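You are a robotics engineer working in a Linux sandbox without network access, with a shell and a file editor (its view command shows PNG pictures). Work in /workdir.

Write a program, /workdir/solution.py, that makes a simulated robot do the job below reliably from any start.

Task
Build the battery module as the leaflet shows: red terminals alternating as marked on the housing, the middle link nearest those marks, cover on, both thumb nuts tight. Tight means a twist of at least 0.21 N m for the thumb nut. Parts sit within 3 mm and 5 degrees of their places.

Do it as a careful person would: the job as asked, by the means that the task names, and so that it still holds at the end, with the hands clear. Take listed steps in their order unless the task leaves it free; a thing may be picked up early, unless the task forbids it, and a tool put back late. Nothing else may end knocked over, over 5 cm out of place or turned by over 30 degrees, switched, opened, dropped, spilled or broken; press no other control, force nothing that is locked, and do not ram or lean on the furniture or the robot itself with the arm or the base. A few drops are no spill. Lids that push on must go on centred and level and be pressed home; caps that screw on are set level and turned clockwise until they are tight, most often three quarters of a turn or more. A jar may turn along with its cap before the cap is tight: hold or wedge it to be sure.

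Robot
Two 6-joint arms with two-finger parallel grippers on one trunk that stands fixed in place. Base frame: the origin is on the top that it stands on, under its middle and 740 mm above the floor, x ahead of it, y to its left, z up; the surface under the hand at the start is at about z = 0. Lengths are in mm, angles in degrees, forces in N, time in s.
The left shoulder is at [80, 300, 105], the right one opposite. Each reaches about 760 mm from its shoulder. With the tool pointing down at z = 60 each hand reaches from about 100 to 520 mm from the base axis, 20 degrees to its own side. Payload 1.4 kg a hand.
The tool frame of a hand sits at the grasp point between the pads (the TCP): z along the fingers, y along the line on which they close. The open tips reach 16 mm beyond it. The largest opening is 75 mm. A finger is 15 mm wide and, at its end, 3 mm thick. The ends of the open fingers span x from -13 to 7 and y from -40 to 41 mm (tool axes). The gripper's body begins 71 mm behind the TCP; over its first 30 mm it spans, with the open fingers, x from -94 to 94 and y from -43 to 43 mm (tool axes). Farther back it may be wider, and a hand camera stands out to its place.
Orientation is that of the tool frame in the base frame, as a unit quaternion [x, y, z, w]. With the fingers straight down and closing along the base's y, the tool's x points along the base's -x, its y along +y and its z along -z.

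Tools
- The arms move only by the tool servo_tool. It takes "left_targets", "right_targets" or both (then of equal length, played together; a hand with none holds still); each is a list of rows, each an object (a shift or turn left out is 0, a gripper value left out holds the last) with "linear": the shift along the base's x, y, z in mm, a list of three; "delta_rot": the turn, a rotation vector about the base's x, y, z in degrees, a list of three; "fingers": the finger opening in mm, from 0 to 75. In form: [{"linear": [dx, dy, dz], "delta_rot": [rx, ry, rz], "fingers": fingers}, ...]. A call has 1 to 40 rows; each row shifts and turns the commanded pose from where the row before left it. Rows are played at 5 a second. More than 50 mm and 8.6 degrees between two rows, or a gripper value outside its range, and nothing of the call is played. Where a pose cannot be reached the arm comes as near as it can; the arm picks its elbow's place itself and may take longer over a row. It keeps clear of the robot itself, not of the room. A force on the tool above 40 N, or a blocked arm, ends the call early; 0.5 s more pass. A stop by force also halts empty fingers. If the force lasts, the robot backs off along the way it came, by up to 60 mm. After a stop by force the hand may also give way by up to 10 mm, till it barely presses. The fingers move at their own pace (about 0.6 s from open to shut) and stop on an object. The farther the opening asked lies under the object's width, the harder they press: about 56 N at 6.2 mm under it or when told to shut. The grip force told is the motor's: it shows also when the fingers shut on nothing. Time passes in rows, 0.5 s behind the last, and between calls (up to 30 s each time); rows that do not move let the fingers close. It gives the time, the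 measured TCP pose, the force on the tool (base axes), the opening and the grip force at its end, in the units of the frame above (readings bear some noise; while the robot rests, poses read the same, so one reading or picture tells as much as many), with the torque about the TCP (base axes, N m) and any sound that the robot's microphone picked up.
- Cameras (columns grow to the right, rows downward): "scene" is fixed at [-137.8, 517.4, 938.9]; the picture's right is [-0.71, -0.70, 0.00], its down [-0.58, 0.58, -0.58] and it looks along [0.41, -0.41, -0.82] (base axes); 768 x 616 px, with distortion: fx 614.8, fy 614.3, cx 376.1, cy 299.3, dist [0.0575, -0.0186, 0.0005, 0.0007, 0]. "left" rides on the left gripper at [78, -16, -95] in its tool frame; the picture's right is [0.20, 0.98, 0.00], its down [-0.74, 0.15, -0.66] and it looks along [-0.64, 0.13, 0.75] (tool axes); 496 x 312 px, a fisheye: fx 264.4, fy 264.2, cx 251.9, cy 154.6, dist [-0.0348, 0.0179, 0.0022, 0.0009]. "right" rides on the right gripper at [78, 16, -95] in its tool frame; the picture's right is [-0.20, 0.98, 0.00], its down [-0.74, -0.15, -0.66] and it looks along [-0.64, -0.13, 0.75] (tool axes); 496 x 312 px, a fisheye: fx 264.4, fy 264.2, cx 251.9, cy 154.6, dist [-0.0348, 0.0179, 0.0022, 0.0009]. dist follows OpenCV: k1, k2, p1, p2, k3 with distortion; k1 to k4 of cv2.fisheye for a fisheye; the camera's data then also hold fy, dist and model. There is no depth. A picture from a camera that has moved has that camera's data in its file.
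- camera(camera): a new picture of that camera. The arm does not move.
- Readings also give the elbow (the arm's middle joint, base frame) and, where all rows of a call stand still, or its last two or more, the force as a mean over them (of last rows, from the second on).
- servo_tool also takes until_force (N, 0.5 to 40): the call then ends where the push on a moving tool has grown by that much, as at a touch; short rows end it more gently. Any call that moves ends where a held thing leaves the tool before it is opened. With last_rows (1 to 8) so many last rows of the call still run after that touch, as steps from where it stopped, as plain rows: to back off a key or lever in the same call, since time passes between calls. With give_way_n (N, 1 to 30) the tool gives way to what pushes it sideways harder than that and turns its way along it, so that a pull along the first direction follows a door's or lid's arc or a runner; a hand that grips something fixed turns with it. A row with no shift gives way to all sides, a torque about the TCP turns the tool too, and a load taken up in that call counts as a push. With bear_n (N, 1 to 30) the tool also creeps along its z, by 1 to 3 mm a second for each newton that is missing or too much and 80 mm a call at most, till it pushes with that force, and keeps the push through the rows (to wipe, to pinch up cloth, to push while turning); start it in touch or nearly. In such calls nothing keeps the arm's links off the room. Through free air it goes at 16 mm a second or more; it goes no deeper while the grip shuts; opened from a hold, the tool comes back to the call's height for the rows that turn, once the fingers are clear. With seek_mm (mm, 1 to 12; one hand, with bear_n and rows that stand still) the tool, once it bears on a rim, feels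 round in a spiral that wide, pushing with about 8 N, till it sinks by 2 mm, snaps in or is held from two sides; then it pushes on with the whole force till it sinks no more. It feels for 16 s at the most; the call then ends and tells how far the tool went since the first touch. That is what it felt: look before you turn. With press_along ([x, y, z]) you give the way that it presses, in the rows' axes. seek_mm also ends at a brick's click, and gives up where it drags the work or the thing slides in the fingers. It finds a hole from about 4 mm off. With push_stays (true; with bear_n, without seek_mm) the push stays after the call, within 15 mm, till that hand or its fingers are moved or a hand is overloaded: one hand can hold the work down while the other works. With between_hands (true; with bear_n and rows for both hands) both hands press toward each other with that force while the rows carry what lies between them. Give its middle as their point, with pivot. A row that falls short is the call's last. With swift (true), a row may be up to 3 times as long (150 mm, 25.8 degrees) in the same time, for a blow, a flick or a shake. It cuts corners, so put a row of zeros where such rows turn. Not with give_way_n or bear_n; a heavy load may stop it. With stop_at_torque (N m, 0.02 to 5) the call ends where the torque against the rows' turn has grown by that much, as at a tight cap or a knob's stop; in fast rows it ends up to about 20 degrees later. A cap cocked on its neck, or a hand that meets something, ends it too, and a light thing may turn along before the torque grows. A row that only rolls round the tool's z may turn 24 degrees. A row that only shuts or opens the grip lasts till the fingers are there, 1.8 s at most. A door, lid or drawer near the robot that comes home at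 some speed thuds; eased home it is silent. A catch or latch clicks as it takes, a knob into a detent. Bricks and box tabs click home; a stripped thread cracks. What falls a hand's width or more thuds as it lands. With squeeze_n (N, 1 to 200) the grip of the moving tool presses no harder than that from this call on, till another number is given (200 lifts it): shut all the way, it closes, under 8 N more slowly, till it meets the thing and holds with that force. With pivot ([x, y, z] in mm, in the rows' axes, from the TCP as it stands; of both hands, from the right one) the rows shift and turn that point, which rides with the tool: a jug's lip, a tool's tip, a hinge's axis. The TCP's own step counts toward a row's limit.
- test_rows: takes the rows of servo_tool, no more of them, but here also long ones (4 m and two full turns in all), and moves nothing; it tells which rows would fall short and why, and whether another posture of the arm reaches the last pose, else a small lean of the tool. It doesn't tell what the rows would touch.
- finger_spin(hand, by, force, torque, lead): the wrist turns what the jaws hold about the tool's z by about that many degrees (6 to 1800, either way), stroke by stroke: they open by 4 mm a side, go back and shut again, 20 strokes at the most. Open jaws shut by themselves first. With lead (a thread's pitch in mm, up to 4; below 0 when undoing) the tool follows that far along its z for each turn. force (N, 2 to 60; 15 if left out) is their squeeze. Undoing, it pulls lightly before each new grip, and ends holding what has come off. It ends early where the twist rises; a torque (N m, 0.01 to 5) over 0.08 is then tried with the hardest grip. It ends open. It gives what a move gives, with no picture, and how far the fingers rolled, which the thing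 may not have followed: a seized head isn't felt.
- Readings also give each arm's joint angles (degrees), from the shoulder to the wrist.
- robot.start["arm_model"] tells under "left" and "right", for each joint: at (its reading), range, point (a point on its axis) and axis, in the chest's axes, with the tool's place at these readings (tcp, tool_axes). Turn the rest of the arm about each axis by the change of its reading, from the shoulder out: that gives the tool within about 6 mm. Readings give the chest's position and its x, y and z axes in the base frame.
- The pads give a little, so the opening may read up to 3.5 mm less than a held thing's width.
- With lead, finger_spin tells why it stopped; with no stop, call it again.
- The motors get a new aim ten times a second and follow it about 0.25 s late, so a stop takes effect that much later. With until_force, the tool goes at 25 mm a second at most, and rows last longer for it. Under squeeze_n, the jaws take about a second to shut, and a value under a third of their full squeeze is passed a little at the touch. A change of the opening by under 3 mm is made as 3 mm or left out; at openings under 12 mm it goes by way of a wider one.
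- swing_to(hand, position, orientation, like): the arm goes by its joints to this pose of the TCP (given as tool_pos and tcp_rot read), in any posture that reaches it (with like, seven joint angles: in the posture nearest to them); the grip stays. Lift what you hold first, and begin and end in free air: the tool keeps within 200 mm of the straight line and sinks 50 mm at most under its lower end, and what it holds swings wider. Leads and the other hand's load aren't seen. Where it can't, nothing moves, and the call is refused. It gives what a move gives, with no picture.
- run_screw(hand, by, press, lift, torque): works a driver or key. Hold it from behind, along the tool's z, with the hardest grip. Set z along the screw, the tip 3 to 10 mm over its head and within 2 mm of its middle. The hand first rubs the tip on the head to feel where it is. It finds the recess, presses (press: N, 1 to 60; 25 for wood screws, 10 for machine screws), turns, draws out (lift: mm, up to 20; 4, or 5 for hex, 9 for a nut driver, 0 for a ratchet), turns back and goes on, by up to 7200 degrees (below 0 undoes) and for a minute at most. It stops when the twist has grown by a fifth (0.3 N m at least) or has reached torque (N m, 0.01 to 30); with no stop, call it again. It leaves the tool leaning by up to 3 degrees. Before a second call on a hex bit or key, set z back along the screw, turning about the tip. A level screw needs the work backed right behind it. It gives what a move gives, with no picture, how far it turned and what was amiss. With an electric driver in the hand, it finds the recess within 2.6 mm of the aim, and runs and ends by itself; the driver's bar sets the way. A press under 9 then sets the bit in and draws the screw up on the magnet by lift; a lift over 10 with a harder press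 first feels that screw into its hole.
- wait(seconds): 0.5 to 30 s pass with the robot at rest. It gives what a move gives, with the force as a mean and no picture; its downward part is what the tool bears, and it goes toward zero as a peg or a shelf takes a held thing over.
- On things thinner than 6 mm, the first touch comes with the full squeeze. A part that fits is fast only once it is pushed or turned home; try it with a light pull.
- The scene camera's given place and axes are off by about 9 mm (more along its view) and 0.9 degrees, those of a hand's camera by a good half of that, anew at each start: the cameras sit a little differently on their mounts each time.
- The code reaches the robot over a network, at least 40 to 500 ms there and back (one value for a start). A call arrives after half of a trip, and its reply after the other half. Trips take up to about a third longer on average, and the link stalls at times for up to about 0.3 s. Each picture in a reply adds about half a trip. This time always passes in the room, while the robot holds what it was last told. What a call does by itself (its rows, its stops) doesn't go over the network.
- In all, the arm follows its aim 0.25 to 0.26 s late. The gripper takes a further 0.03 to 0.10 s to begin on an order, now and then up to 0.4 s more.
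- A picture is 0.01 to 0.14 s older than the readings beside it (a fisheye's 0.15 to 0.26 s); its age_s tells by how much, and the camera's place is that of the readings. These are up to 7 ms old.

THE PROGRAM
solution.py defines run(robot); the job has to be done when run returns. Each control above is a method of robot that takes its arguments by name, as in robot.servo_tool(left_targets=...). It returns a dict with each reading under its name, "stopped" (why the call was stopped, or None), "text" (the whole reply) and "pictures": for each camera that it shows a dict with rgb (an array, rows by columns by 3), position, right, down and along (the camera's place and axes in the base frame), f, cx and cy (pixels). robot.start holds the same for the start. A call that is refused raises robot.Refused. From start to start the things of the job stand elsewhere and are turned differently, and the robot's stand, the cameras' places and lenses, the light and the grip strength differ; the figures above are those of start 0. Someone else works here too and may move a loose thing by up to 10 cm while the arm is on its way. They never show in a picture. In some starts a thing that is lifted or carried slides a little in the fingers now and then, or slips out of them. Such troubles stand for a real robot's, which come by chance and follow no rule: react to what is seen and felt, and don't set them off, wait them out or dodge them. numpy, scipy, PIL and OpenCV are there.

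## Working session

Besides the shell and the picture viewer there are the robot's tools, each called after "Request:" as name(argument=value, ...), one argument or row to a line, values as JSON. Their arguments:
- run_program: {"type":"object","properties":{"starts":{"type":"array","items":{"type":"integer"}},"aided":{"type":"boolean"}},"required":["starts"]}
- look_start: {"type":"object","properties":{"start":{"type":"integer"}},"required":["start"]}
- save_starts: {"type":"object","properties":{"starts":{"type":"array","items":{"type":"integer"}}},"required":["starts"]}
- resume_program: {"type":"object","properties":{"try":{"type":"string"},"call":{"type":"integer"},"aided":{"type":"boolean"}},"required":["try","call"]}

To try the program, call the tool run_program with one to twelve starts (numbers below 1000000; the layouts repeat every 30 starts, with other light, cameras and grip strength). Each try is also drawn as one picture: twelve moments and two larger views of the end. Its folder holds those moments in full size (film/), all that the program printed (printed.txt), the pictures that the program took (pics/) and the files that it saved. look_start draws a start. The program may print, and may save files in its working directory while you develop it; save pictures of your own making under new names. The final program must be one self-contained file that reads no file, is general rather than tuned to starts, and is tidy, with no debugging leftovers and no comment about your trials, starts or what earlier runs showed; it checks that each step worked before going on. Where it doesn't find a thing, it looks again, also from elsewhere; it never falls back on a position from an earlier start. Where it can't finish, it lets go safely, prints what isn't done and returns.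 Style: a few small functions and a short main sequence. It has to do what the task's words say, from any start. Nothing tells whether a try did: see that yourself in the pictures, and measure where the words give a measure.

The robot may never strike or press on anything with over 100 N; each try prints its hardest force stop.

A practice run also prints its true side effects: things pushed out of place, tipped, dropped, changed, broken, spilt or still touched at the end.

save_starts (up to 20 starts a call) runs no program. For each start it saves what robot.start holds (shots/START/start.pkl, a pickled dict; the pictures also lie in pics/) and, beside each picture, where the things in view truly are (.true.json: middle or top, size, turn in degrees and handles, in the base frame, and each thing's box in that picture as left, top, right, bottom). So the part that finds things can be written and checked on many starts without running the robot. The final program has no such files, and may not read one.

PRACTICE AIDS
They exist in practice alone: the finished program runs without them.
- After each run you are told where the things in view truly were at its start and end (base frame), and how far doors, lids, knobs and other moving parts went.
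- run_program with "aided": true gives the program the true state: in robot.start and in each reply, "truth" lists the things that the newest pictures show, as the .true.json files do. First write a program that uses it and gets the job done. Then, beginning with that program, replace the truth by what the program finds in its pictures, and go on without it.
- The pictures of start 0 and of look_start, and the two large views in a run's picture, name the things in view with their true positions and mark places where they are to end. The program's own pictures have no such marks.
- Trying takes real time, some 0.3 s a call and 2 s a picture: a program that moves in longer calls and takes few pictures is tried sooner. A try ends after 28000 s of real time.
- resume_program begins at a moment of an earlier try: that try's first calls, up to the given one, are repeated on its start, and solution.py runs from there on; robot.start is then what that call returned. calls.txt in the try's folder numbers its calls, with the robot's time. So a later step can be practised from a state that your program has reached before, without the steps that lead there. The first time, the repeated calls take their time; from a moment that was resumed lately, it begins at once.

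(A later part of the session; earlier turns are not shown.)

```bash
cd /workdir; cat src/a_frames.py src/b_shapes.py src/c_parts.py
```

```text
"""Builds the battery module: separators, cells, links, cover, thumb nuts.

Every part has a solid model whose outline is fitted to the edges in the pictures. The housing
is the landmark that calibrates the arms. Lengths are in mm and angles in degrees.
"""
import contextlib
import copy
import functools
import itertools
from collections import namedtuple

import cv2
import numpy as np
from numpy.linalg import inv, norm
from scipy.spatial.transform import Rotation


class Trouble(Exception):
    """A step did not work."""


class Barred(Trouble):
    """An arm has no free way."""


class Moved(Trouble):
    """A part is not where the plan has it."""


# ---------------------------------------------------------------- frames

def shift(x=0.0, y=0.0, z=0.0):
    pose = np.eye(4)
    pose[:3, 3] = x, y, z
    return pose


def turn(axis, degrees):
    """The turn about axis 0, 1 or 2; an array of angles gives an array of turns."""
    angle = np.radians(degrees)
    i, j = (axis + 1) % 3, (axis + 2) % 3
    pose = np.tile(np.eye(4), np.shape(angle) + (1, 1))
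    pose[..., i, i] = pose[..., j, j] = np.cos(angle)
    pose[..., j, i] = np.sin(angle)
    pose[..., i, j] = -np.sin(angle)
    return pose


def frame(position, axes):
    pose = shift(*position)
    pose[:3, :3] = axes
    return pose


def to_pose(step):
    """The pose for a step of six numbers: a shift and a rotation vector."""
    return frame(step[:3], Rotation.from_rotvec(step[3:], degrees=True).as_matrix())


def to_step(pose):
    spin = Rotation.from_matrix(pose[..., :3, :3]).as_rotvec(degrees=True)
    return np.concatenate([pose[..., :3, 3], spin], -1)


def carry(pose, points):
    """Points of a frame, seen from outside it; the pose may be an array of poses."""
    return np.asarray(points, float) @ pose[..., :3, :3].swapaxes(-1, -2) + pose[..., None, :3, 3]


def blend(first, second, share):
    """The pose that share of the way from the first to the second."""
    return first @ to_pose(share * to_step(inv(first) @ second))


def apart(first, second):
    """The distance and the angle between two poses."""
    step = to_step(inv(first) @ second)
    return np.array([norm(step[:3]), norm(step[3:])])


def yaw(pose):
    return np.degrees(np.arctan2(pose[1, 0], pose[0, 0]))


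def unit(vectors):
    return vectors / (norm(vectors, axis=-1, keepdims=True) + 1e-12)


# ---------------------------------------------------------------- shapes

# A HOLE is darker than what is round it; OTHER is any colour; BULK is for rough shapes that are not fitted.
TABLE, STEEL, BLACK, AMBER, RED, BLUE, TAN, ORANGE, COPPER, BRASS, YELLOW, PAPER, HOLE, OTHER, BULK = range(15)


def prism(corners, bottom, top, colour):
    return [(x, y, bottom) for x, y in corners], [(x, y, top) for x, y in corners], colour


def box(x, y, length, width, bottom, top, colour):
    signs = (-1, -1), (1, -1), (1, 1), (-1, 1)
    return prism([(x + i * length / 2, y + j * width / 2) for i, j in signs], bottom, top, colour)


def rod(x, y, radius, bottom, top, colour, sides=12):
    angles = np.arange(sides) * 2 * np.pi / sides
    return prism(np.c_[x + radius * np.cos(angles), y + radius * np.sin(angles)], bottom, top, colour)


class Model:
    """Convex solids, each given by its bottom ring, top ring and colour, with a margin to keep."""

    def __init__(self, solids, margin=0):
        self.margin = margin
        self.solids = [(np.array(low, float), np.array(high, float), colour) for low, high, colour in solids]
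        normals, offsets, edges = [], [], []
        for low, high, _ in self.solids:
            low2, high2 = np.roll(low, -1, 0), np.roll(high, -1, 0)
            faces = np.vstack([np.cross(high2 - low, high - low2),
                               np.cross(low, low2).sum(0), np.cross(high, high2).sum(0)])
            middles = np.vstack([(low + low2 + high + high2) / 4, low.mean(0), high.mean(0)])
            faces = unit(faces * ((middles - middles[-2:].mean(0)) * faces).sum(1, keepdims=True))
            normals.append(faces)
            offsets.append((faces * middles).sum(1))
            sides = faces[:-2]
            for edge in ((low, low2, sides, faces[-2]), (high, high2, sides, faces[-1]),
                         (low, high, sides, np.roll(sides, 1, 0))):
                edges.append(np.stack(np.broadcast_arrays(*edge), 1))
        self.first_face = np.cumsum([0] + [len(faces) for faces in normals[:-1]])
        self.normals, self.offsets, self.edges = np.vstack(normals), np.concatenate(offsets), np.vstack(edges)
        self.colours = np.array([colour for _, _, colour in solids])
        self.edge_colours = np.repeat(self.colours, [3 * len(low) for low, _, _ in solids])
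        self.low, self.high = self.edges[:, 0].min(0), self.edges[:, 0].max(0)
        self.middle, self.radius = (self.low + self.high) / 2, norm(self.high - self.low) / 2

    def distance(self, points):
        """How far the points lie outside (negative: inside); near corners it errs on the low side."""
        return np.maximum.reduceat(points @ self.normals.T - self.offsets, self.first_face, 1).min(1)

    def cast(self, pose, rays):
        """Depth and colour where rays from the origin first meet the model at this pose."""
        slopes = (rays @ pose[:3, :3] @ self.normals.T).astype(np.float32)
        slopes[slopes == 0] = 1e-9
        depths = (self.offsets - self.normals @ inv(pose)[:3, 3]).astype(np.float32) / slopes
        enter = np.maximum.reduceat(np.where(slopes < 0, depths, 0), self.first_face, 1)
        leave = np.minimum.reduceat(np.where(slopes > 0, depths, 1e5), self.first_face, 1)
        enter[enter >= leave] = np.inf
        return enter.min(1), self.colours[enter.argmin(1)]

    def skin(self):
        """Points all over the surface."""
        points, spacing = [], 9 + 1.3 * self.margin
        for low, high, _ in self.solids:
            quads = [(low[k - 1], low[k], high[k - 1], high[k]) for k in range(len(low))]
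            quads += [ring[np.array([0, 1, 3, 2]) * len(ring) // 4] for ring in (low, high)]
            for a, b, c, d in quads:
                for t in np.linspace(0, 1, int(max(norm(c - a), norm(d - b)) / spacing) + 2):
                    start, end = a + t * (c - a), b + t * (d - b)
                    points.append(np.linspace(start, end, int(norm(end - start) / spacing) + 2))
        points = np.vstack(points)
        return points[np.unique(np.round(points / (0.6 * spacing)), axis=0, return_index=True)[1]]


PITCH, FLOOR, RIM, POST, SHOULDER, STUD = 38.3, 16, 55.5, 102.5, 132.5, 148
CELL_TOP, TERMINAL, ROW, COVER_THICK = 98, 108, 16, 5
SLOTS = [shift(x, 0, 8) for x in (-42, 0, 42)]
BOTH = -1, 1
# The leaflet's steps, with the seats in the housing's frame; its marks are on the side of negative y.
SEATS = {
    'separator': [shift(k * PITCH, 0, FLOOR) for k in (-1, 0, 1)],
    'cell': [shift((k - 1.5) * PITCH, 0, FLOOR) @ turn(2, 180 * k) for k in range(4)],
    'link': [shift(k * PITCH, ROW if k else -ROW, FLOOR + CELL_TOP) for k in (-1, 0, 1)],
    'cover': [shift(0, 0, SHOULDER)],
    'nut': [shift(POST * i, 0, SHOULDER + COVER_THICK) for i in BOTH]}

MODELS = {
    'housing': Model(
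        [box(0, 0, 287.4, 127.3, 0, 6, STEEL), box(0, 0, 240, 100, 6, FLOOR, STEEL)]
        + [box(100 * i, 57 * j, 28.7, 12, 6, 17, AMBER) for i in BOTH for j in BOTH]
        + [box(127.6 * i, 0, 12, 58.8, 6, 17, AMBER) for i in BOTH]
        + [box(0, 30.7 * j, 149, 3.5, FLOOR, RIM, BLACK) for j in BOTH]
        + [box(72.8 * i, 0, 3.5, 64.8, FLOOR, RIM, BLACK) for i in BOTH]
        + [box(k * PITCH, 0, 11, 62, FLOOR, RIM - 2, BLACK) for k in (-1, 0, 1)]
        + [box(k * PITCH, -32.4, 28, .4, 22.8, 44.7, RED) for k in (-1.5, .5)]
        + [rod(POST * i, 0, 7.25, FLOOR, SHOULDER, STEEL, 6) for i in BOTH]
        + [rod(POST * i, 0, 3, SHOULDER, STUD, STEEL, 8) for i in BOTH]),
    'leaflet': Model(
        [([(-210, -95, 0), (210, -95, 0), (210, -88, 0), (-210, -88, 0)],
          [(-210, 56, 262), (210, 56, 262), (210, 63, 262), (-210, 63, 262)], PAPER),
         box(0, 4, 420, 184, 0, 3, BULK), box(0, 20, 300, 8, 0, 180, BULK)]),
    'holder': Model([box(0, 0, 123, 70, 0, 7.5, STEEL), box(0, 0, 99, 69, 7.5, 32, STEEL)]),
    'separator': Model([box(0, 0, 4, 55.4, 0, 93.7, TAN)]),
    'cell': Model(
        [box(0, 0, 25.6, 55.4, 0, 96, BLUE), box(0, 0, 24.5, 54, 96, 96.3, STEEL),
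         box(0, -ROW, 21.3, 20.3, 96, CELL_TOP, RED), box(0, ROW, 21.3, 20.3, 96, CELL_TOP, BLACK)]
        + [rod(0, ROW * j, 3.5, CELL_TOP, TERMINAL, STEEL, 8) for j in BOTH]),
    'link': Model(
        [box(0, 0, 56, 17, 0, 2, COPPER), box(0, 0, 17.3, 16.5, 2, 16.5, ORANGE)]
        + [rod(19.1 * i, 0, 4.9, 1.9, 2.1, OTHER) for i in BOTH]),
    'cover': Model(
        [box(0, 0, 232, 58, 4.5, COVER_THICK, OTHER), box(0, 0, 60, 12.4, COVER_THICK, 25, BLACK)]
        + [prism([(82 * i - 7.3, -7), (82 * i + 7.3, -7), (82 * i, 6.5)], 5, 5.1, YELLOW) for i in BOTH]),
    'nut': Model(
        [rod(0, 0, 14.1, 5, 16, BRASS, 20), rod(0, 0, 6.6, .1, 5, BRASS)]
        + [rod(0, 0, 2.8, z, z + .1, HOLE) for z in (0, 16)]),
    'mast': Model([rod(0, 0, 50, 0, 45, BULK), rod(0, 0, 42, 45, 75, BULK),
                   (rod(0, 0, 26, 75, 650, BULK, 8)[0], rod(-200, 0, 30, 75, 650, BULK, 8)[1], BULK)]),
    'wall': Model([box(0, 100, 2000, 200, 0, 900, BULK)]),
}

# Cuts through a finger, from its tip: z, front and back x, inner and outer y beyond the gap.
FINGER_CUTS = [(14.2, 5.7, -5.5, .1, 2.9), (-1.6, 5.7, -19.6, .2, 5.5),
               (-15.1, 6.1, -32, 1.1, 8.1), (-51, 6.1, -64.3, 3.2, 23.1)]


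def finger(sign):
    rings = [[(front, sign * inner, z), (front, sign * outer, z), (back, sign * outer, z), (back, sign * inner, z)]
             for z, front, back, inner, outer in FINGER_CUTS]
    solids = [(low, high, BLACK) for low, high in zip(rings, rings[1:])]
    return Model(solids + [box(-45, sign * 14, 103, 26, -68, -51, BULK)])


FINGERS = {sign: finger(sign) for sign in BOTH}
GRIPPER = Model([box(-42, 0, 94, 90, -95, -66, BULK), rod(-44, 0, 32, -170, -95, BULK, 8)], 6)
CAMERA = Model([box(0, 0, 30, 30, -26, 4, BULK)], 4)
LINKS = [Model([rod(0, 0, 54, -105, 40, BULK)], 3)] + [Model([solid], 15) for solid in (
    box(0, 0, 64, 84, 25, 295, BULK), box(-52, 0, 76, 70, -20, 275, BULK),
    box(0, 0, 64, 70, -25, 50, BULK), box(-32, 0, 126, 60, -30, 30, BULK))]


class Thing:
    """Something with a shape and a pose; once it is part of the module it also has a seat."""

    def __init__(self, kind, pose, model=None, margin=0, rest=np.eye(4)):
        self.kind, self.pose, self.model, self.margin = kind, pose, model or MODELS[kind], margin
        self.rest, self.seat, self.mishaps = rest, None, []
        self.round = kind == 'nut' and abs(rest[2, 2]) > .5


def lying(kind, pose):
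    """The part, turned like this pose, with its middle over the origin and its lowest point on the bench."""
    corners = carry(pose, MODELS[kind].edges[:, 0])
    return shift(*-carry(pose, MODELS[kind].middle)[0, :2], -corners[:, 2].min()) @ pose


# The ways in which a part can come to rest: upright first, then fallen over.
RESTS = {kind: [SLOTS[1] if kind == 'separator' else shift()] + [lying(kind, turn(*fall)) for fall in falls]
         for kind, falls in {'holder': [], 'cover': [], 'separator': [(1, 90)], 'link': [(0, 90), (0, 180)],
                             'cell': itertools.product((0, 1), (90, -90)), 'nut': [(1, 90), (1, 180)]}.items()}


def upright(pose):
    return pose[2, 2] > .5


def bodies(things, upset=False):
    """The things as one rigid body on the bench: as it rests now and, if it may be upset, in every other way."""
    first = things[0]
    rests = sorted(RESTS[first.kind], key=lambda rest: -rest[2, :3] @ first.pose[2, :3])
    for rest in rests if upset else rests[:1]:
        slots = [rest @ inv(first.pose) @ thing.pose for thing in things]
        solids = [(carry(slot, low), carry(slot, high), colour)
                  for thing, slot in zip(things, slots) for low, high, colour in thing.model.solids]
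        yield Thing(first.kind, first.pose @ inv(rests[0]), Model(solids), rest=rest)


def move_together(things, pose):
    """Moves the things as one rigid body, so that the first gets this pose."""
    change = pose @ inv(things[0].pose)
    for thing in things:
        thing.pose = change @ thing.pose
```

```bash
cd /workdir; cat src/d_view.py src/e_arm.py
```

```text
# ---------------------------------------------------------------- pictures

# Middle and half width of the hue, then the ranges of saturation and of value.
COLOURS = {
    TABLE: (143, 35, .13, .5, .15, 2), STEEL: (0, 999, -1, .18, .25, 2), BLACK: (0, 999, -1, .5, -1, .32),
    AMBER: (37, 8, .6, 2, .3, 2), RED: (0, 11, .4, 2, .2, 2), BLUE: (214, 20, .45, 2, .1, 2),
    TAN: (42, 14, .2, .53, .12, 2), ORANGE: (18, 10, .45, 2, .16, 2), COPPER: (26, 18, .24, 2, .15, 2),
    BRASS: (60, 30, .35, .75, .1, 2), YELLOW: (49, 10, .46, 2, .35, 2), PAPER: (0, 999, -1, .22, .55, 9)}
TABLE_GREEN = np.array([.375, .49, .42])


def balance(rgb, gain):
    """The gain that gives the mat its true green, or the given gain if too little of the mat shows."""
    pixels = cv2.blur(rgb, (3, 3))[::4, ::4].reshape(-1, 3).astype(np.float32)
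    red, green, blue = pixels.T
    mat = pixels[(green > 1.18 * red) & (green > 1.02 * blue) & (green > 30)]
    return TABLE_GREEN / np.median(mat, 0) if len(mat) > 400 else gain


def colour_maps(image):
    """For each colour, how well each pixel has it."""
    def ramp(x):
        return np.clip(x + .5, 0, 1)

    hue, sat, val = cv2.split(cv2.cvtColor(cv2.GaussianBlur(image, (0, 0), .8), cv2.COLOR_RGB2HSV))
    maps = np.full((OTHER + 1,) + hue.shape, .5, np.float32)
    for colour, (middle, spread, sat_low, sat_high, val_low, val_high) in COLOURS.items():
        maps[colour] = (ramp((spread - abs((hue - middle + 180) % 360 - 180)) / 8)
                        * ramp((sat - sat_low) / .12) * ramp((sat_high - sat) / .12)
                        * ramp((val - val_low) / .1) * ramp((val_high - val) / .1))
    maps[HOLE] = ramp((.8 - val / (cv2.GaussianBlur(val, (0, 0), 5) + .01)) / .2)
    return maps


def sample(image, pixels):
    pixels = pixels.astype(np.float32)
    return cv2.remap(image, pixels[..., 0], pixels[..., 1], cv2.INTER_LINEAR, borderMode=cv2.BORDER_REPLICATE)


class View:
    """A picture with its lens, the camera's pose and what of the robot stood in front of it."""

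    def __init__(self, picture, arm=None):
        self.arm, self.postures, self.blockers = arm, {}, []
        self.gain = balance(picture['rgb'], arm.lens.gain if arm else 1 / 255)
        self.image = (picture['rgb'] * self.gain).astype(np.float32)
        self.maps = colour_maps(self.image)
        self.size = np.array(self.image.shape[1::-1])
        self.fisheye = picture['model'] == 'fisheye'
        self.dist = np.array(picture['dist'], float)
        self.focal = np.array([picture['f'], picture['fy']])
        self.centre = np.array([picture['cx'], picture['cy']])
        axes = np.column_stack([picture['right'], picture['down'], picture['along']])
        self.pose = frame(picture['position'], Rotation.from_matrix(axes).as_matrix())

    def project(self, points):
        """The pixels of points in the camera's frame."""
        x, y, z = np.moveaxis(points, -1, 0)
        k = self.dist
        if self.fisheye:
            radius = np.hypot(x, y) + 1e-9
            angle = np.arctan2(radius, z)
            scale = angle * np.polyval([*k[3::-1], 1], angle ** 2) / radius
            return np.stack([x * scale, y * scale], -1) * self.focal + self.centre
        x, y = x / np.maximum(z, 1e-3), y / np.maximum(z, 1e-3)
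        square = np.minimum(x * x + y * y, 3)
        scale = np.polyval([k[4], k[1], k[0], 1], square) + 2 * k[2] * y + 2 * k[3] * x
        return np.stack([x * scale + k[3] * square, y * scale + k[2] * square], -1) * self.focal + self.centre

    def rays(self, pixels):
        """Unit rays through the pixels, in the camera's frame."""
        flat = (np.reshape(pixels, (-1, 1, 2)) - self.centre) / self.focal
        undistort = cv2.fisheye.undistortPoints if self.fisheye else cv2.undistortPoints
        flat = undistort(flat, np.eye(3), self.dist)[:, 0]
        return unit(np.c_[flat, np.ones(len(flat))])

    def covers(self, points):
        pixels = self.project(points)
        return ((pixels > 3) & (pixels < self.size - 4)).all(-1) & (points[..., 2] > 15)

    def cast(self, rays, things):
        """Depth and colour of what the rays meet first among the things and the robot."""
        depths, colours = np.full(len(rays), np.inf), np.full(len(rays), TABLE)
        for model, pose in self.blockers + [(thing.model, inv(self.pose) @ thing.pose) for thing in things]:
            near = np.flatnonzero(norm(np.cross(rays, carry(pose, model.middle)), axis=1) < model.radius)
            if len(near):
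                depth, colour = model.cast(pose, rays[near])
                colours[near] = np.where(depth < depths[near], colour, colours[near])
                depths[near] = np.minimum(depth, depths[near])
        return depths, colours

    def depths(self, things):
        """The depth of the nearest thing round every sixth pixel."""
        grid = np.stack(np.meshgrid(*(np.arange(0, side + 6, 6.) for side in self.size)), -1)
        depths = self.cast(self.rays(grid), things)[0].reshape(grid.shape[:2])
        return cv2.erode(np.minimum(depths, 1e4).astype(np.float32), np.ones((3, 3)))

    def sees(self, points, things):
        """The pixels of points in the room, and whether the view of each is free."""
        points = carry(inv(self.pose), points)
        pixels = self.project(points)
        return pixels, self.covers(points) & (sample(self.depths(things), pixels / 6) > norm(points, axis=-1) - 10)


class Outline:
    """Points along the visible colour borders of a thing, with their pixels and outward normals."""

    def __init__(self, view, thing, scene, spacing=4):
        self.view, pose = view, inv(view.pose) @ thing.pose
        starts, ends, left, right = thing.model.edges.transpose(1, 0, 2)
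        sight = starts - inv(pose)[:3, 3]
        rims = np.flatnonzero(((left * sight).sum(1) < 0) != ((right * sight).sum(1) < 0))
        lengths = norm(view.project(carry(pose, starts[rims])) - view.project(carry(pose, ends[rims])), axis=1)
        counts = np.clip(np.round(lengths / spacing), lengths > 1.2, 60).astype(int)
        edge = np.repeat(rims, counts)
        share = np.concatenate([(np.arange(count) + .5) / count for count in counts] + [[]])
        local = starts[edge] + (ends - starts)[edge] * share[:, None]
        points, colours = carry(pose, local), thing.model.edge_colours[edge]
        along = unit((ends - starts)[edge]) @ pose[:3, :3].T
        outward = np.cross(points, along)
        outward = unit(outward * (outward * ((left + right)[edge] @ pose[:3, :3].T)).sum(1, keepdims=True))
        rays = unit(unit(points) + np.multiply.outer([0, 1.6, -1.6], outward) / view.focal[0])
        depths, met = (found.reshape(3, -1) for found in view.cast(rays.reshape(-1, 3), scene))
        depths = depths - norm(points, axis=1)
        keep = view.covers(points) & (depths[0] > -.7) & (depths[1] > -12) & (colours != BULK)
        keep &= (met[1] != colours) & (met[2] == colours) & ((met[1] != BULK) | (depths[1] > 20))
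        self.edge, self.share = edge[keep], share[keep]
        self.worth = 1.5 / (1 + np.bincount(self.edge)[self.edge] / 4)
        self.local, self.points, self.colours = local[keep], points[keep], colours[keep]
        self.pixels = view.project(self.points)
        self.tangents = unit(view.project(self.points + .05 * along[keep]) - self.pixels)
        normals = self.tangents[:, ::-1] * (-1, 1)
        away = view.project(self.points + .05 * outward[keep]) - self.pixels
        self.normals = normals * np.sign((normals * away).sum(1, keepdims=True))

    def gaps(self, reach):
        """How far outward the picture's edge lies from each point (pixels), and how sure that is."""
        steps = np.arange(-reach - 3, reach + 3.1, .5)
        lines = self.pixels[:, None] + steps[:, None] * self.normals[:, None]
        profile = sum(sample(self.view.image, lines + k * self.tangents[:, None]) for k in (-1, 0, 1)) / 3
        slope = norm(profile[:, 2:] - profile[:, :-2], axis=2)
        before, here, after = slope[:, 4:-6], slope[:, 5:-5], slope[:, 6:-4]
        own = np.zeros(lines.shape[:2])
        for colour in set(self.colours):
            own[self.colours == colour] = sample(self.view.maps[colour], lines[self.colours == colour])
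        match, steps = own[:, 2:-10] * (1 - own[:, 10:-2]), steps[6:-6]
        score = ((here >= before) & (here >= after)) * np.minimum(here / .05, 1) ** 2 * here ** .5
        score *= (match + .03) * np.exp(-.5 * (steps / reach) ** 2)
        best = np.arange(len(score)), score.argmax(1)
        gaps = steps[best[1]] + .25 * (before - after)[best] / np.minimum((before + after - 2 * here)[best], -1e-6)
        weights = np.minimum(here[best] / .06, 1) * np.minimum(2 * match[best] + .1, 1) * (score[best] > 0)
        return gaps * (weights > 0), weights

    def contrast(self, pose):
        """For an array of poses of the thing: how many points have its colour inside and not outside."""
        pixels, total = self.view.project(carry(inv(self.view.pose) @ pose, self.local)), np.zeros(len(pose))
        for colour, step in itertools.product(set(self.colours), (-3.5, -1.5, 1.5, 3.5)):
            spots = (pixels + step * self.normals)[:, self.colours == colour]
            total -= np.sign(step) * sample(self.view.maps[colour], spots).sum(1) * (.15 if colour == STEEL else .5)
        return total

    def slopes(self, thing):
        """How far the points move outward (pixels) for small steps of the camera and of the thing."""
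        moved = self.view.project(self.points + .01 * np.eye(3)[:, None]) - self.pixels
        push = (moved * self.normals).sum(2).T / .01
        own = push @ (inv(self.view.pose) @ thing.pose)[:3, :3]
        return (-np.c_[push, np.radians(np.cross(self.points, push))],
                np.c_[own, np.radians(np.cross(self.local, own))])


def fit(views, things, scene, doubts, reaches=(8, 6, 4, 3, 2)):
    """Moves cameras and things, as far as their doubts allow, till outlines and edges agree.

    Returns for each pair of view and thing how many outline points agree and how many there are.
    """
    items = list(views) + list(things)
    starts = [item.pose for item in items]
    stiffness = np.concatenate([np.maximum(doubts.get(item, np.zeros(6)), 1e-3) ** -2. for item in items])
    for reach in reaches:
        rows, spans = [np.zeros((0, 6 * len(items) + 3))], {}
        for view, thing in itertools.product(views, things):
            outline = Outline(view, thing, scene)
            first = sum(map(len, rows))
            spans[view, thing] = slice(first, first + len(outline.points))
            if len(outline.points):
                slopes = np.zeros((len(outline.points), len(items), 6))
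                slopes[:, items.index(view)], slopes[:, items.index(thing)] = outline.slopes(thing)
                rows.append(np.column_stack([slopes.reshape(len(slopes), -1), *outline.gaps(reach), outline.worth]))
        rows = np.vstack(rows)
        slopes, (gaps, weights, worth) = rows[:, :-3], rows[:, -3:].T
        moved = np.concatenate([to_step(inv(start) @ item.pose) for start, item in zip(starts, items)])
        misses = gaps
        for scale in reach / np.array([1, 1.5, 2, 2.5, 2.5]):
            pull = slopes.T * (2 * worth * weights / (1 + (misses / scale) ** 2) ** 2)
            steps = np.linalg.solve(pull @ slopes + np.diag(stiffness), pull @ gaps - stiffness * moved)
            misses = gaps - slopes @ steps
        for item, step in zip(items, steps.reshape(-1, 6)):
            item.pose = item.pose @ to_pose(step)
    good = weights * (abs(misses) < 1)
    return {pair: (good[span].sum(), len(good[span])) for pair, span in spans.items()}


def scan(views, thing, scene, reach, turns, count=13, plane=None):
    """Shifts and turns the thing, on the bench or in this frame's plane, to where its colours show best."""
    plane = shift(*thing.pose[:3, 3]) if plane is None else plane
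    steps = (np.unique(np.linspace(-end, end, count)) for end in np.broadcast_to(reach, 2))
    shifts = np.array([plane @ shift(x, y) @ inv(plane) for x, y in itertools.product(*steps)])
    start, best = thing.pose, (-np.inf, None)
    for angle in turns:
        thing.pose = plane @ turn(2, angle) @ inv(plane) @ start
        poses = shifts @ thing.pose
        scores = sum(Outline(view, thing, scene + [thing], 5).contrast(poses) for view in views)
        best = max(best, (scores.max(), poses[scores.argmax()]), key=lambda pair: pair[0])
    thing.pose = best[1]


def best_guess(items, guess, settings):
    """Lets a guess move the items once for each setting and keeps the best outcome; returns its worth."""
    def arrange(poses):
        for item, pose in zip(items, poses):
            item.pose = pose

    starts, found = [item.pose for item in items], []
    for setting in settings:
        arrange(starts)
        found.append((guess(setting), [item.pose for item in items]))
    worth, poses = max(found, key=lambda pair: pair[0])
    arrange(poses)
    return worth


def swivel(view, thing, scene, reach=6):
    """Turns a camera whose aim is only roughly known till the thing's colours show best."""
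    steps = np.linspace(-reach, reach, 25)
    sight = unit((inv(view.pose) @ thing.pose)[:3, 3])
    across = unit(np.cross(sight, (0, 1, 0)))
    spins = np.array(list(itertools.product(steps, steps, steps[2::5]))) @ [across, np.cross(sight, across), sight]
    cameras = np.tile(view.pose, (len(spins), 1, 1))
    cameras[:, :3, :3] = view.pose[:3, :3] @ Rotation.from_rotvec(spins, degrees=True).as_matrix()
    scores = Outline(view, thing, scene, 7).contrast(view.pose @ inv(cameras) @ thing.pose)
    view.pose = cameras[scores.argmax()]


# ---------------------------------------------------------------- arms

JOINTS = [((0, 0, 0), 2), ((20, 0, 0), 1), ((0, 0, 264), 1), ((-60, 0, 245), 1), ((0, 0, 74), 0), ((0, 0, 0), 2)]
TOOL = shift(44, 0, 166.3)
LIMITS = np.array([[-140, -88, 26, -88, -88, -118], [140, 118, 175, 88, 88, 118]])
ROOMY = LIMITS + np.outer((1, -1), (4, 4, 18, 6, 6, 6))
# How far the base, the joints' zeros and the tool may be from where the readings have them.
ARM_DOUBT = np.array([15, 15, 8, 1, 1.5, 2.5, 1, 2, 2, 3, 3, 3, 1.5, 1.5, 1.5, .5, .5, .5])


def chain(angles):
    """The frames of the six joints and of the tool, from the shoulder."""
    frames = [np.eye(4)]
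    for (offset, axis), angle in zip(JOINTS, np.moveaxis(angles, -1, 0)):
        frames.append(frames[-1] @ shift(*offset) @ turn(axis, angle))
    return frames[1:] + [frames[-1] @ TOOL]


def unchain(pose):
    """The joint angles for tool poses seen from the shoulder; nan where they are too far."""
    x, y, z = np.moveaxis((pose @ inv(TOOL))[..., :3, 3], -1, 0)
    bearing = np.arctan2(y, x)
    axes = turn(2, -np.degrees(bearing)) @ pose
    pitch = np.arctan2(axes[..., 0, 2], axes[..., 2, 2]) % (2 * np.pi)
    out, up = np.hypot(x, y) - 20 - 74 * np.sin(pitch), z - 74 * np.cos(pitch)
    upper, fore = 264, np.hypot(60, 245)
    cosine = (out ** 2 + up ** 2 - upper ** 2 - fore ** 2) / (2 * upper * fore)
    bend = np.arccos(np.where(abs(cosine) < 1, cosine, np.nan))
    shoulder = np.arctan2(out, up) - np.arctan2(fore * np.sin(bend), upper + fore * cosine)
    elbow = bend + np.arctan2(60, 245)
    return np.degrees(np.stack([bearing, shoulder, elbow, pitch - shoulder - elbow, np.arcsin(-axes[..., 1, 2]),
                                np.arctan2(axes[..., 1, 0], axes[..., 1, 1])], -1))


def slack(angles):
    """Degrees left to the nearest joint limit; toward the stretched elbow they count less."""
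    return np.nan_to_num(np.minimum((angles - LIMITS[0]) / (1, 1, 4, 1, 1, 1), LIMITS[1] - angles).min(-1), nan=-99)


def friction(angles):
    """How far each joint trails its command; the shoulder's share grows with the reach."""
    return np.array([.42, .3 + norm(chain(angles)[-1][:2, 3]) / 400, .9, .68, .6, .52])


def aim(heading, tilt):
    """The tool pointing down, then tilted so that the fingers lead toward the heading."""
    return turn(2, heading) @ turn(1, 180 - tilt)


def ease(count):
    """Shares of a way that start and end slowly."""
    return .5 - .5 * np.cos(np.linspace(0, np.pi, count + 1))


class Arm:
    """One arm: its calibration, its readings and moves that allow for its joints' friction."""

    def __init__(self, robot, side):
        self.robot, self.side, self.sign = robot, side, 1 if side == 'left' else -1
        self.base = shift(60, 300 * self.sign, 105)
        self.errors, self.sightings, self.places = np.zeros(18), [], []
        self.drift = np.eye(4)
        self.bias, self.other = np.zeros(6), None
        self.load, self.hold, self.grip = None, None, None
        self.read(robot.start)
        self.command, self.stopped = self.reading, False
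        self.lens = View(robot.start['pictures'][side])
        self.mount = inv(self.reading) @ self.lens.pose

    def read(self, reply):
        """Takes the joint readings, sharpened by the finer reading of the tool's place."""
        joints = np.delete(reply[self.side + '_joint angles'], 2) - np.array([0, 0, 0, 0, 90, 0])
        joints[[0, 4, 5]] *= -self.sign
        places = (self.base @ chain(joints + np.vstack([np.zeros(6), .1 * np.eye(6)]))[-1])[:, :3, 3]
        slopes, miss = (places[1:] - places[0]) / .1, reply[self.side + '_tool_pos'] - places[0]
        self.angles = joints + np.linalg.solve(slopes @ slopes.T + 10 * np.eye(6), slopes @ miss)
        self.reply, self.reading = reply, self.base @ chain(self.angles)[-1]
        self.twist = reply[self.side + '_moment'][2]
        self.opening, self.force = reply[self.side + '_grip_width'], np.array(reply[self.side + '_contact_force'])
        if self.load:
            self.load.pose = self.tool() @ self.grip

    def frames(self, angles, errors=None):
        """The true frames of the joints and the tool at these readings."""
        base, zeros, tool = (self.errors if errors is None else errors).reshape(3, 6)
        shoulder = self.drift @ self.base @ to_pose(base)
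        frames = [shoulder @ pose for pose in chain(angles + zeros)]
        return frames[:-1] + [frames[-1] @ to_pose(tool)]

    def tool(self, angles=None):
        return self.frames(self.angles if angles is None else angles)[-1]

    def solve(self, pose):
        base, zeros, tool = self.errors.reshape(3, 6)
        return unchain(inv(self.drift @ self.base @ to_pose(base)) @ pose @ inv(to_pose(tool))) - zeros

    def anchor(self, view=None):
        """Takes what a fitted view tells of the hand's true pose, for small moves; no view forgets it."""
        self.drift = view.pose @ inv(self.tool() @ self.mount) @ self.drift if view else np.eye(4)

    def pieces(self, angles, opening, errors=None):
        """The arm's models with their poses: links from the base on, gripper, camera, fingers."""
        *joints, tool = self.frames(angles, errors)
        return (list(zip(LINKS, joints)) + [(GRIPPER, tool), (CAMERA, tool @ self.mount)]
                + [(FINGERS[sign], tool @ shift(y=sign * opening / 2)) for sign in BOTH])

    def body(self, angles=None):
        pieces = self.pieces(self.angles if angles is None else angles, self.opening)
        return [Thing('arm', pose, model, 0 if model is LINKS[0] else 15) for model, pose in pieces]

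    def calibrate(self):
        """Fits the arm's errors to its sightings: joint readings, true camera pose and landmark."""
        angles, seen, marks = (np.array(column) for column in zip(*self.sightings))

        def misses(errors):
            cameras = self.frames(angles, errors)[-1] @ self.mount
            return to_step(inv(marks) @ cameras @ inv(seen) @ marks) / (1, 1, 1, .3, .3, .3)

        for scale in (50, 10, 4, 2, 2, 2):
            now = misses(self.errors)
            slopes = np.array([(misses(self.errors + step / 100) - now).ravel() for step in np.diag(ARM_DOUBT)]) * 100
            pull = slopes / np.repeat(1 + (now ** 2).mean(1) / scale ** 2, 6)
            steps = np.linalg.solve(pull @ slopes.T + np.eye(len(pull)), pull @ now.ravel() + self.errors / ARM_DOUBT)
            self.errors = self.errors - steps * ARM_DOUBT

    def play(self, path, **options):
        """Commands these joint angles, one row each, or more where a row would be too long."""
        rows = []
        for goal in self.base @ chain(np.clip(path + self.bias, LIMITS[0] + .5, LIMITS[1] - .5))[-1]:
            step = np.r_[goal[:3, 3] - self.command[:3, 3], to_step(goal @ inv(self.command))[3:]]
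            count = int(max(norm(step[:3]) / 48, norm(step[3:]) / 8.2)) + 1
            rows += [{'linear': list(step[:3] / count), 'delta_rot': list(step[3:] / count)}] * count
            self.command = goal
        for first in range(0, len(rows), 40):
            self.send(rows[first:first + 40], **options)

    def send(self, rows, **options):
        reply = self.robot.servo_tool(**{self.side + '_targets': rows}, **options)
        self.read(reply)
        self.other.read(reply)
        moving = 'linear' in rows[0]
        if reply['stopped'] or moving and any('out of reach' in name for name in reply):
            self.command, self.stopped = self.reading, True
            if moving:
                raise Trouble(reply['stopped'] or 'a move fell short')
        if self.load and self.opening < 1.5:
            raise Trouble(f'the {self.load.kind} has slipped out')

    def follow(self, path, shake=0, touching=False, **options):
        """Moves along a path of joint angles, each joint led by its friction.

        A fading shake of that many rows at the end frees the joints, so that they rest where they
        are told. Unless the tool is touching something, what is then missing is learnt as sag.
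        """
        path = np.array(path)
        if slack(path).min() < min(slack(self.angles) - .5, 0):
            raise Trouble('a move is out of reach')
        speeds, lag = np.gradient(path, axis=0), friction(path[-1])
        speeds *= np.ptp(path, axis=0).max() / (abs(speeds).max(1, keepdims=True) + 1e-9)
        led = path + lag * np.clip(speeds / .3, -1, 1)
        waves = np.linspace(2.1, .7, shake) * (-1) ** np.arange(shake)
        rest = path[-1] + np.outer(np.r_[waves, 0], lag * (1, 1, -1, 1, 1, 1)) if shake else led[-1]
        self.play(np.vstack([led, rest]), **options)
        if shake and not touching and self.stopped:
            # A stop has reset the commanded pose; where the arm now rests tells what it became.
            self.command, self.stopped = self.base @ chain(self.angles + self.bias)[-1], False
        elif not touching and not self.stopped and norm(self.force) < 9:
            self.bias += (.7 if shake else .5) * np.clip(path[-1] - self.angles, -3, 3)

    def sweep(self, *stops):
        """The path from here through these joint angles, at travelling speed."""
        corners = np.array([self.angles, *stops])
        moves = norm(np.diff(self.tool(corners)[:, :3, 3], axis=0), axis=1) / 42
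        turns = abs(np.diff(corners, axis=0)).max(1) / 8
        times = np.r_[0, np.cumsum(np.maximum(moves, turns) + 1e-6)]
        moments = ease(int(times[-1] * 1.4) + 2) * times[-1]
        return np.column_stack([np.interp(moments, times, column) for column in corners.T])

    def line(self, goal, pace=10):
        """The path that takes the tool straight to the goal, by about that many mm a row."""
        start = self.tool()
        step = to_step(inv(start) @ goal)
        count = int(max(norm(step[:3]) / pace, norm(step[3:]) / 4)) + 1
        return self.solve(np.array([blend(start, goal, share) for share in ease(count)]))

    def settle(self, goal, within=1.2):
        """Goes straight to the goal and corrects till the tool is there; its height matters less."""
        for _ in range(4):
            miss = (goal - self.tool())[:3, 3] * (1, 1, .5)
            if norm(miss) < within and apart(goal, self.tool())[1] < .3 + within / 2:
                break
            self.follow(self.line(goal), shake=12)

    def set_fingers(self, opening, squeeze=200):
        self.send([{'fingers': opening}, {}], squeeze_n=squeeze)
```

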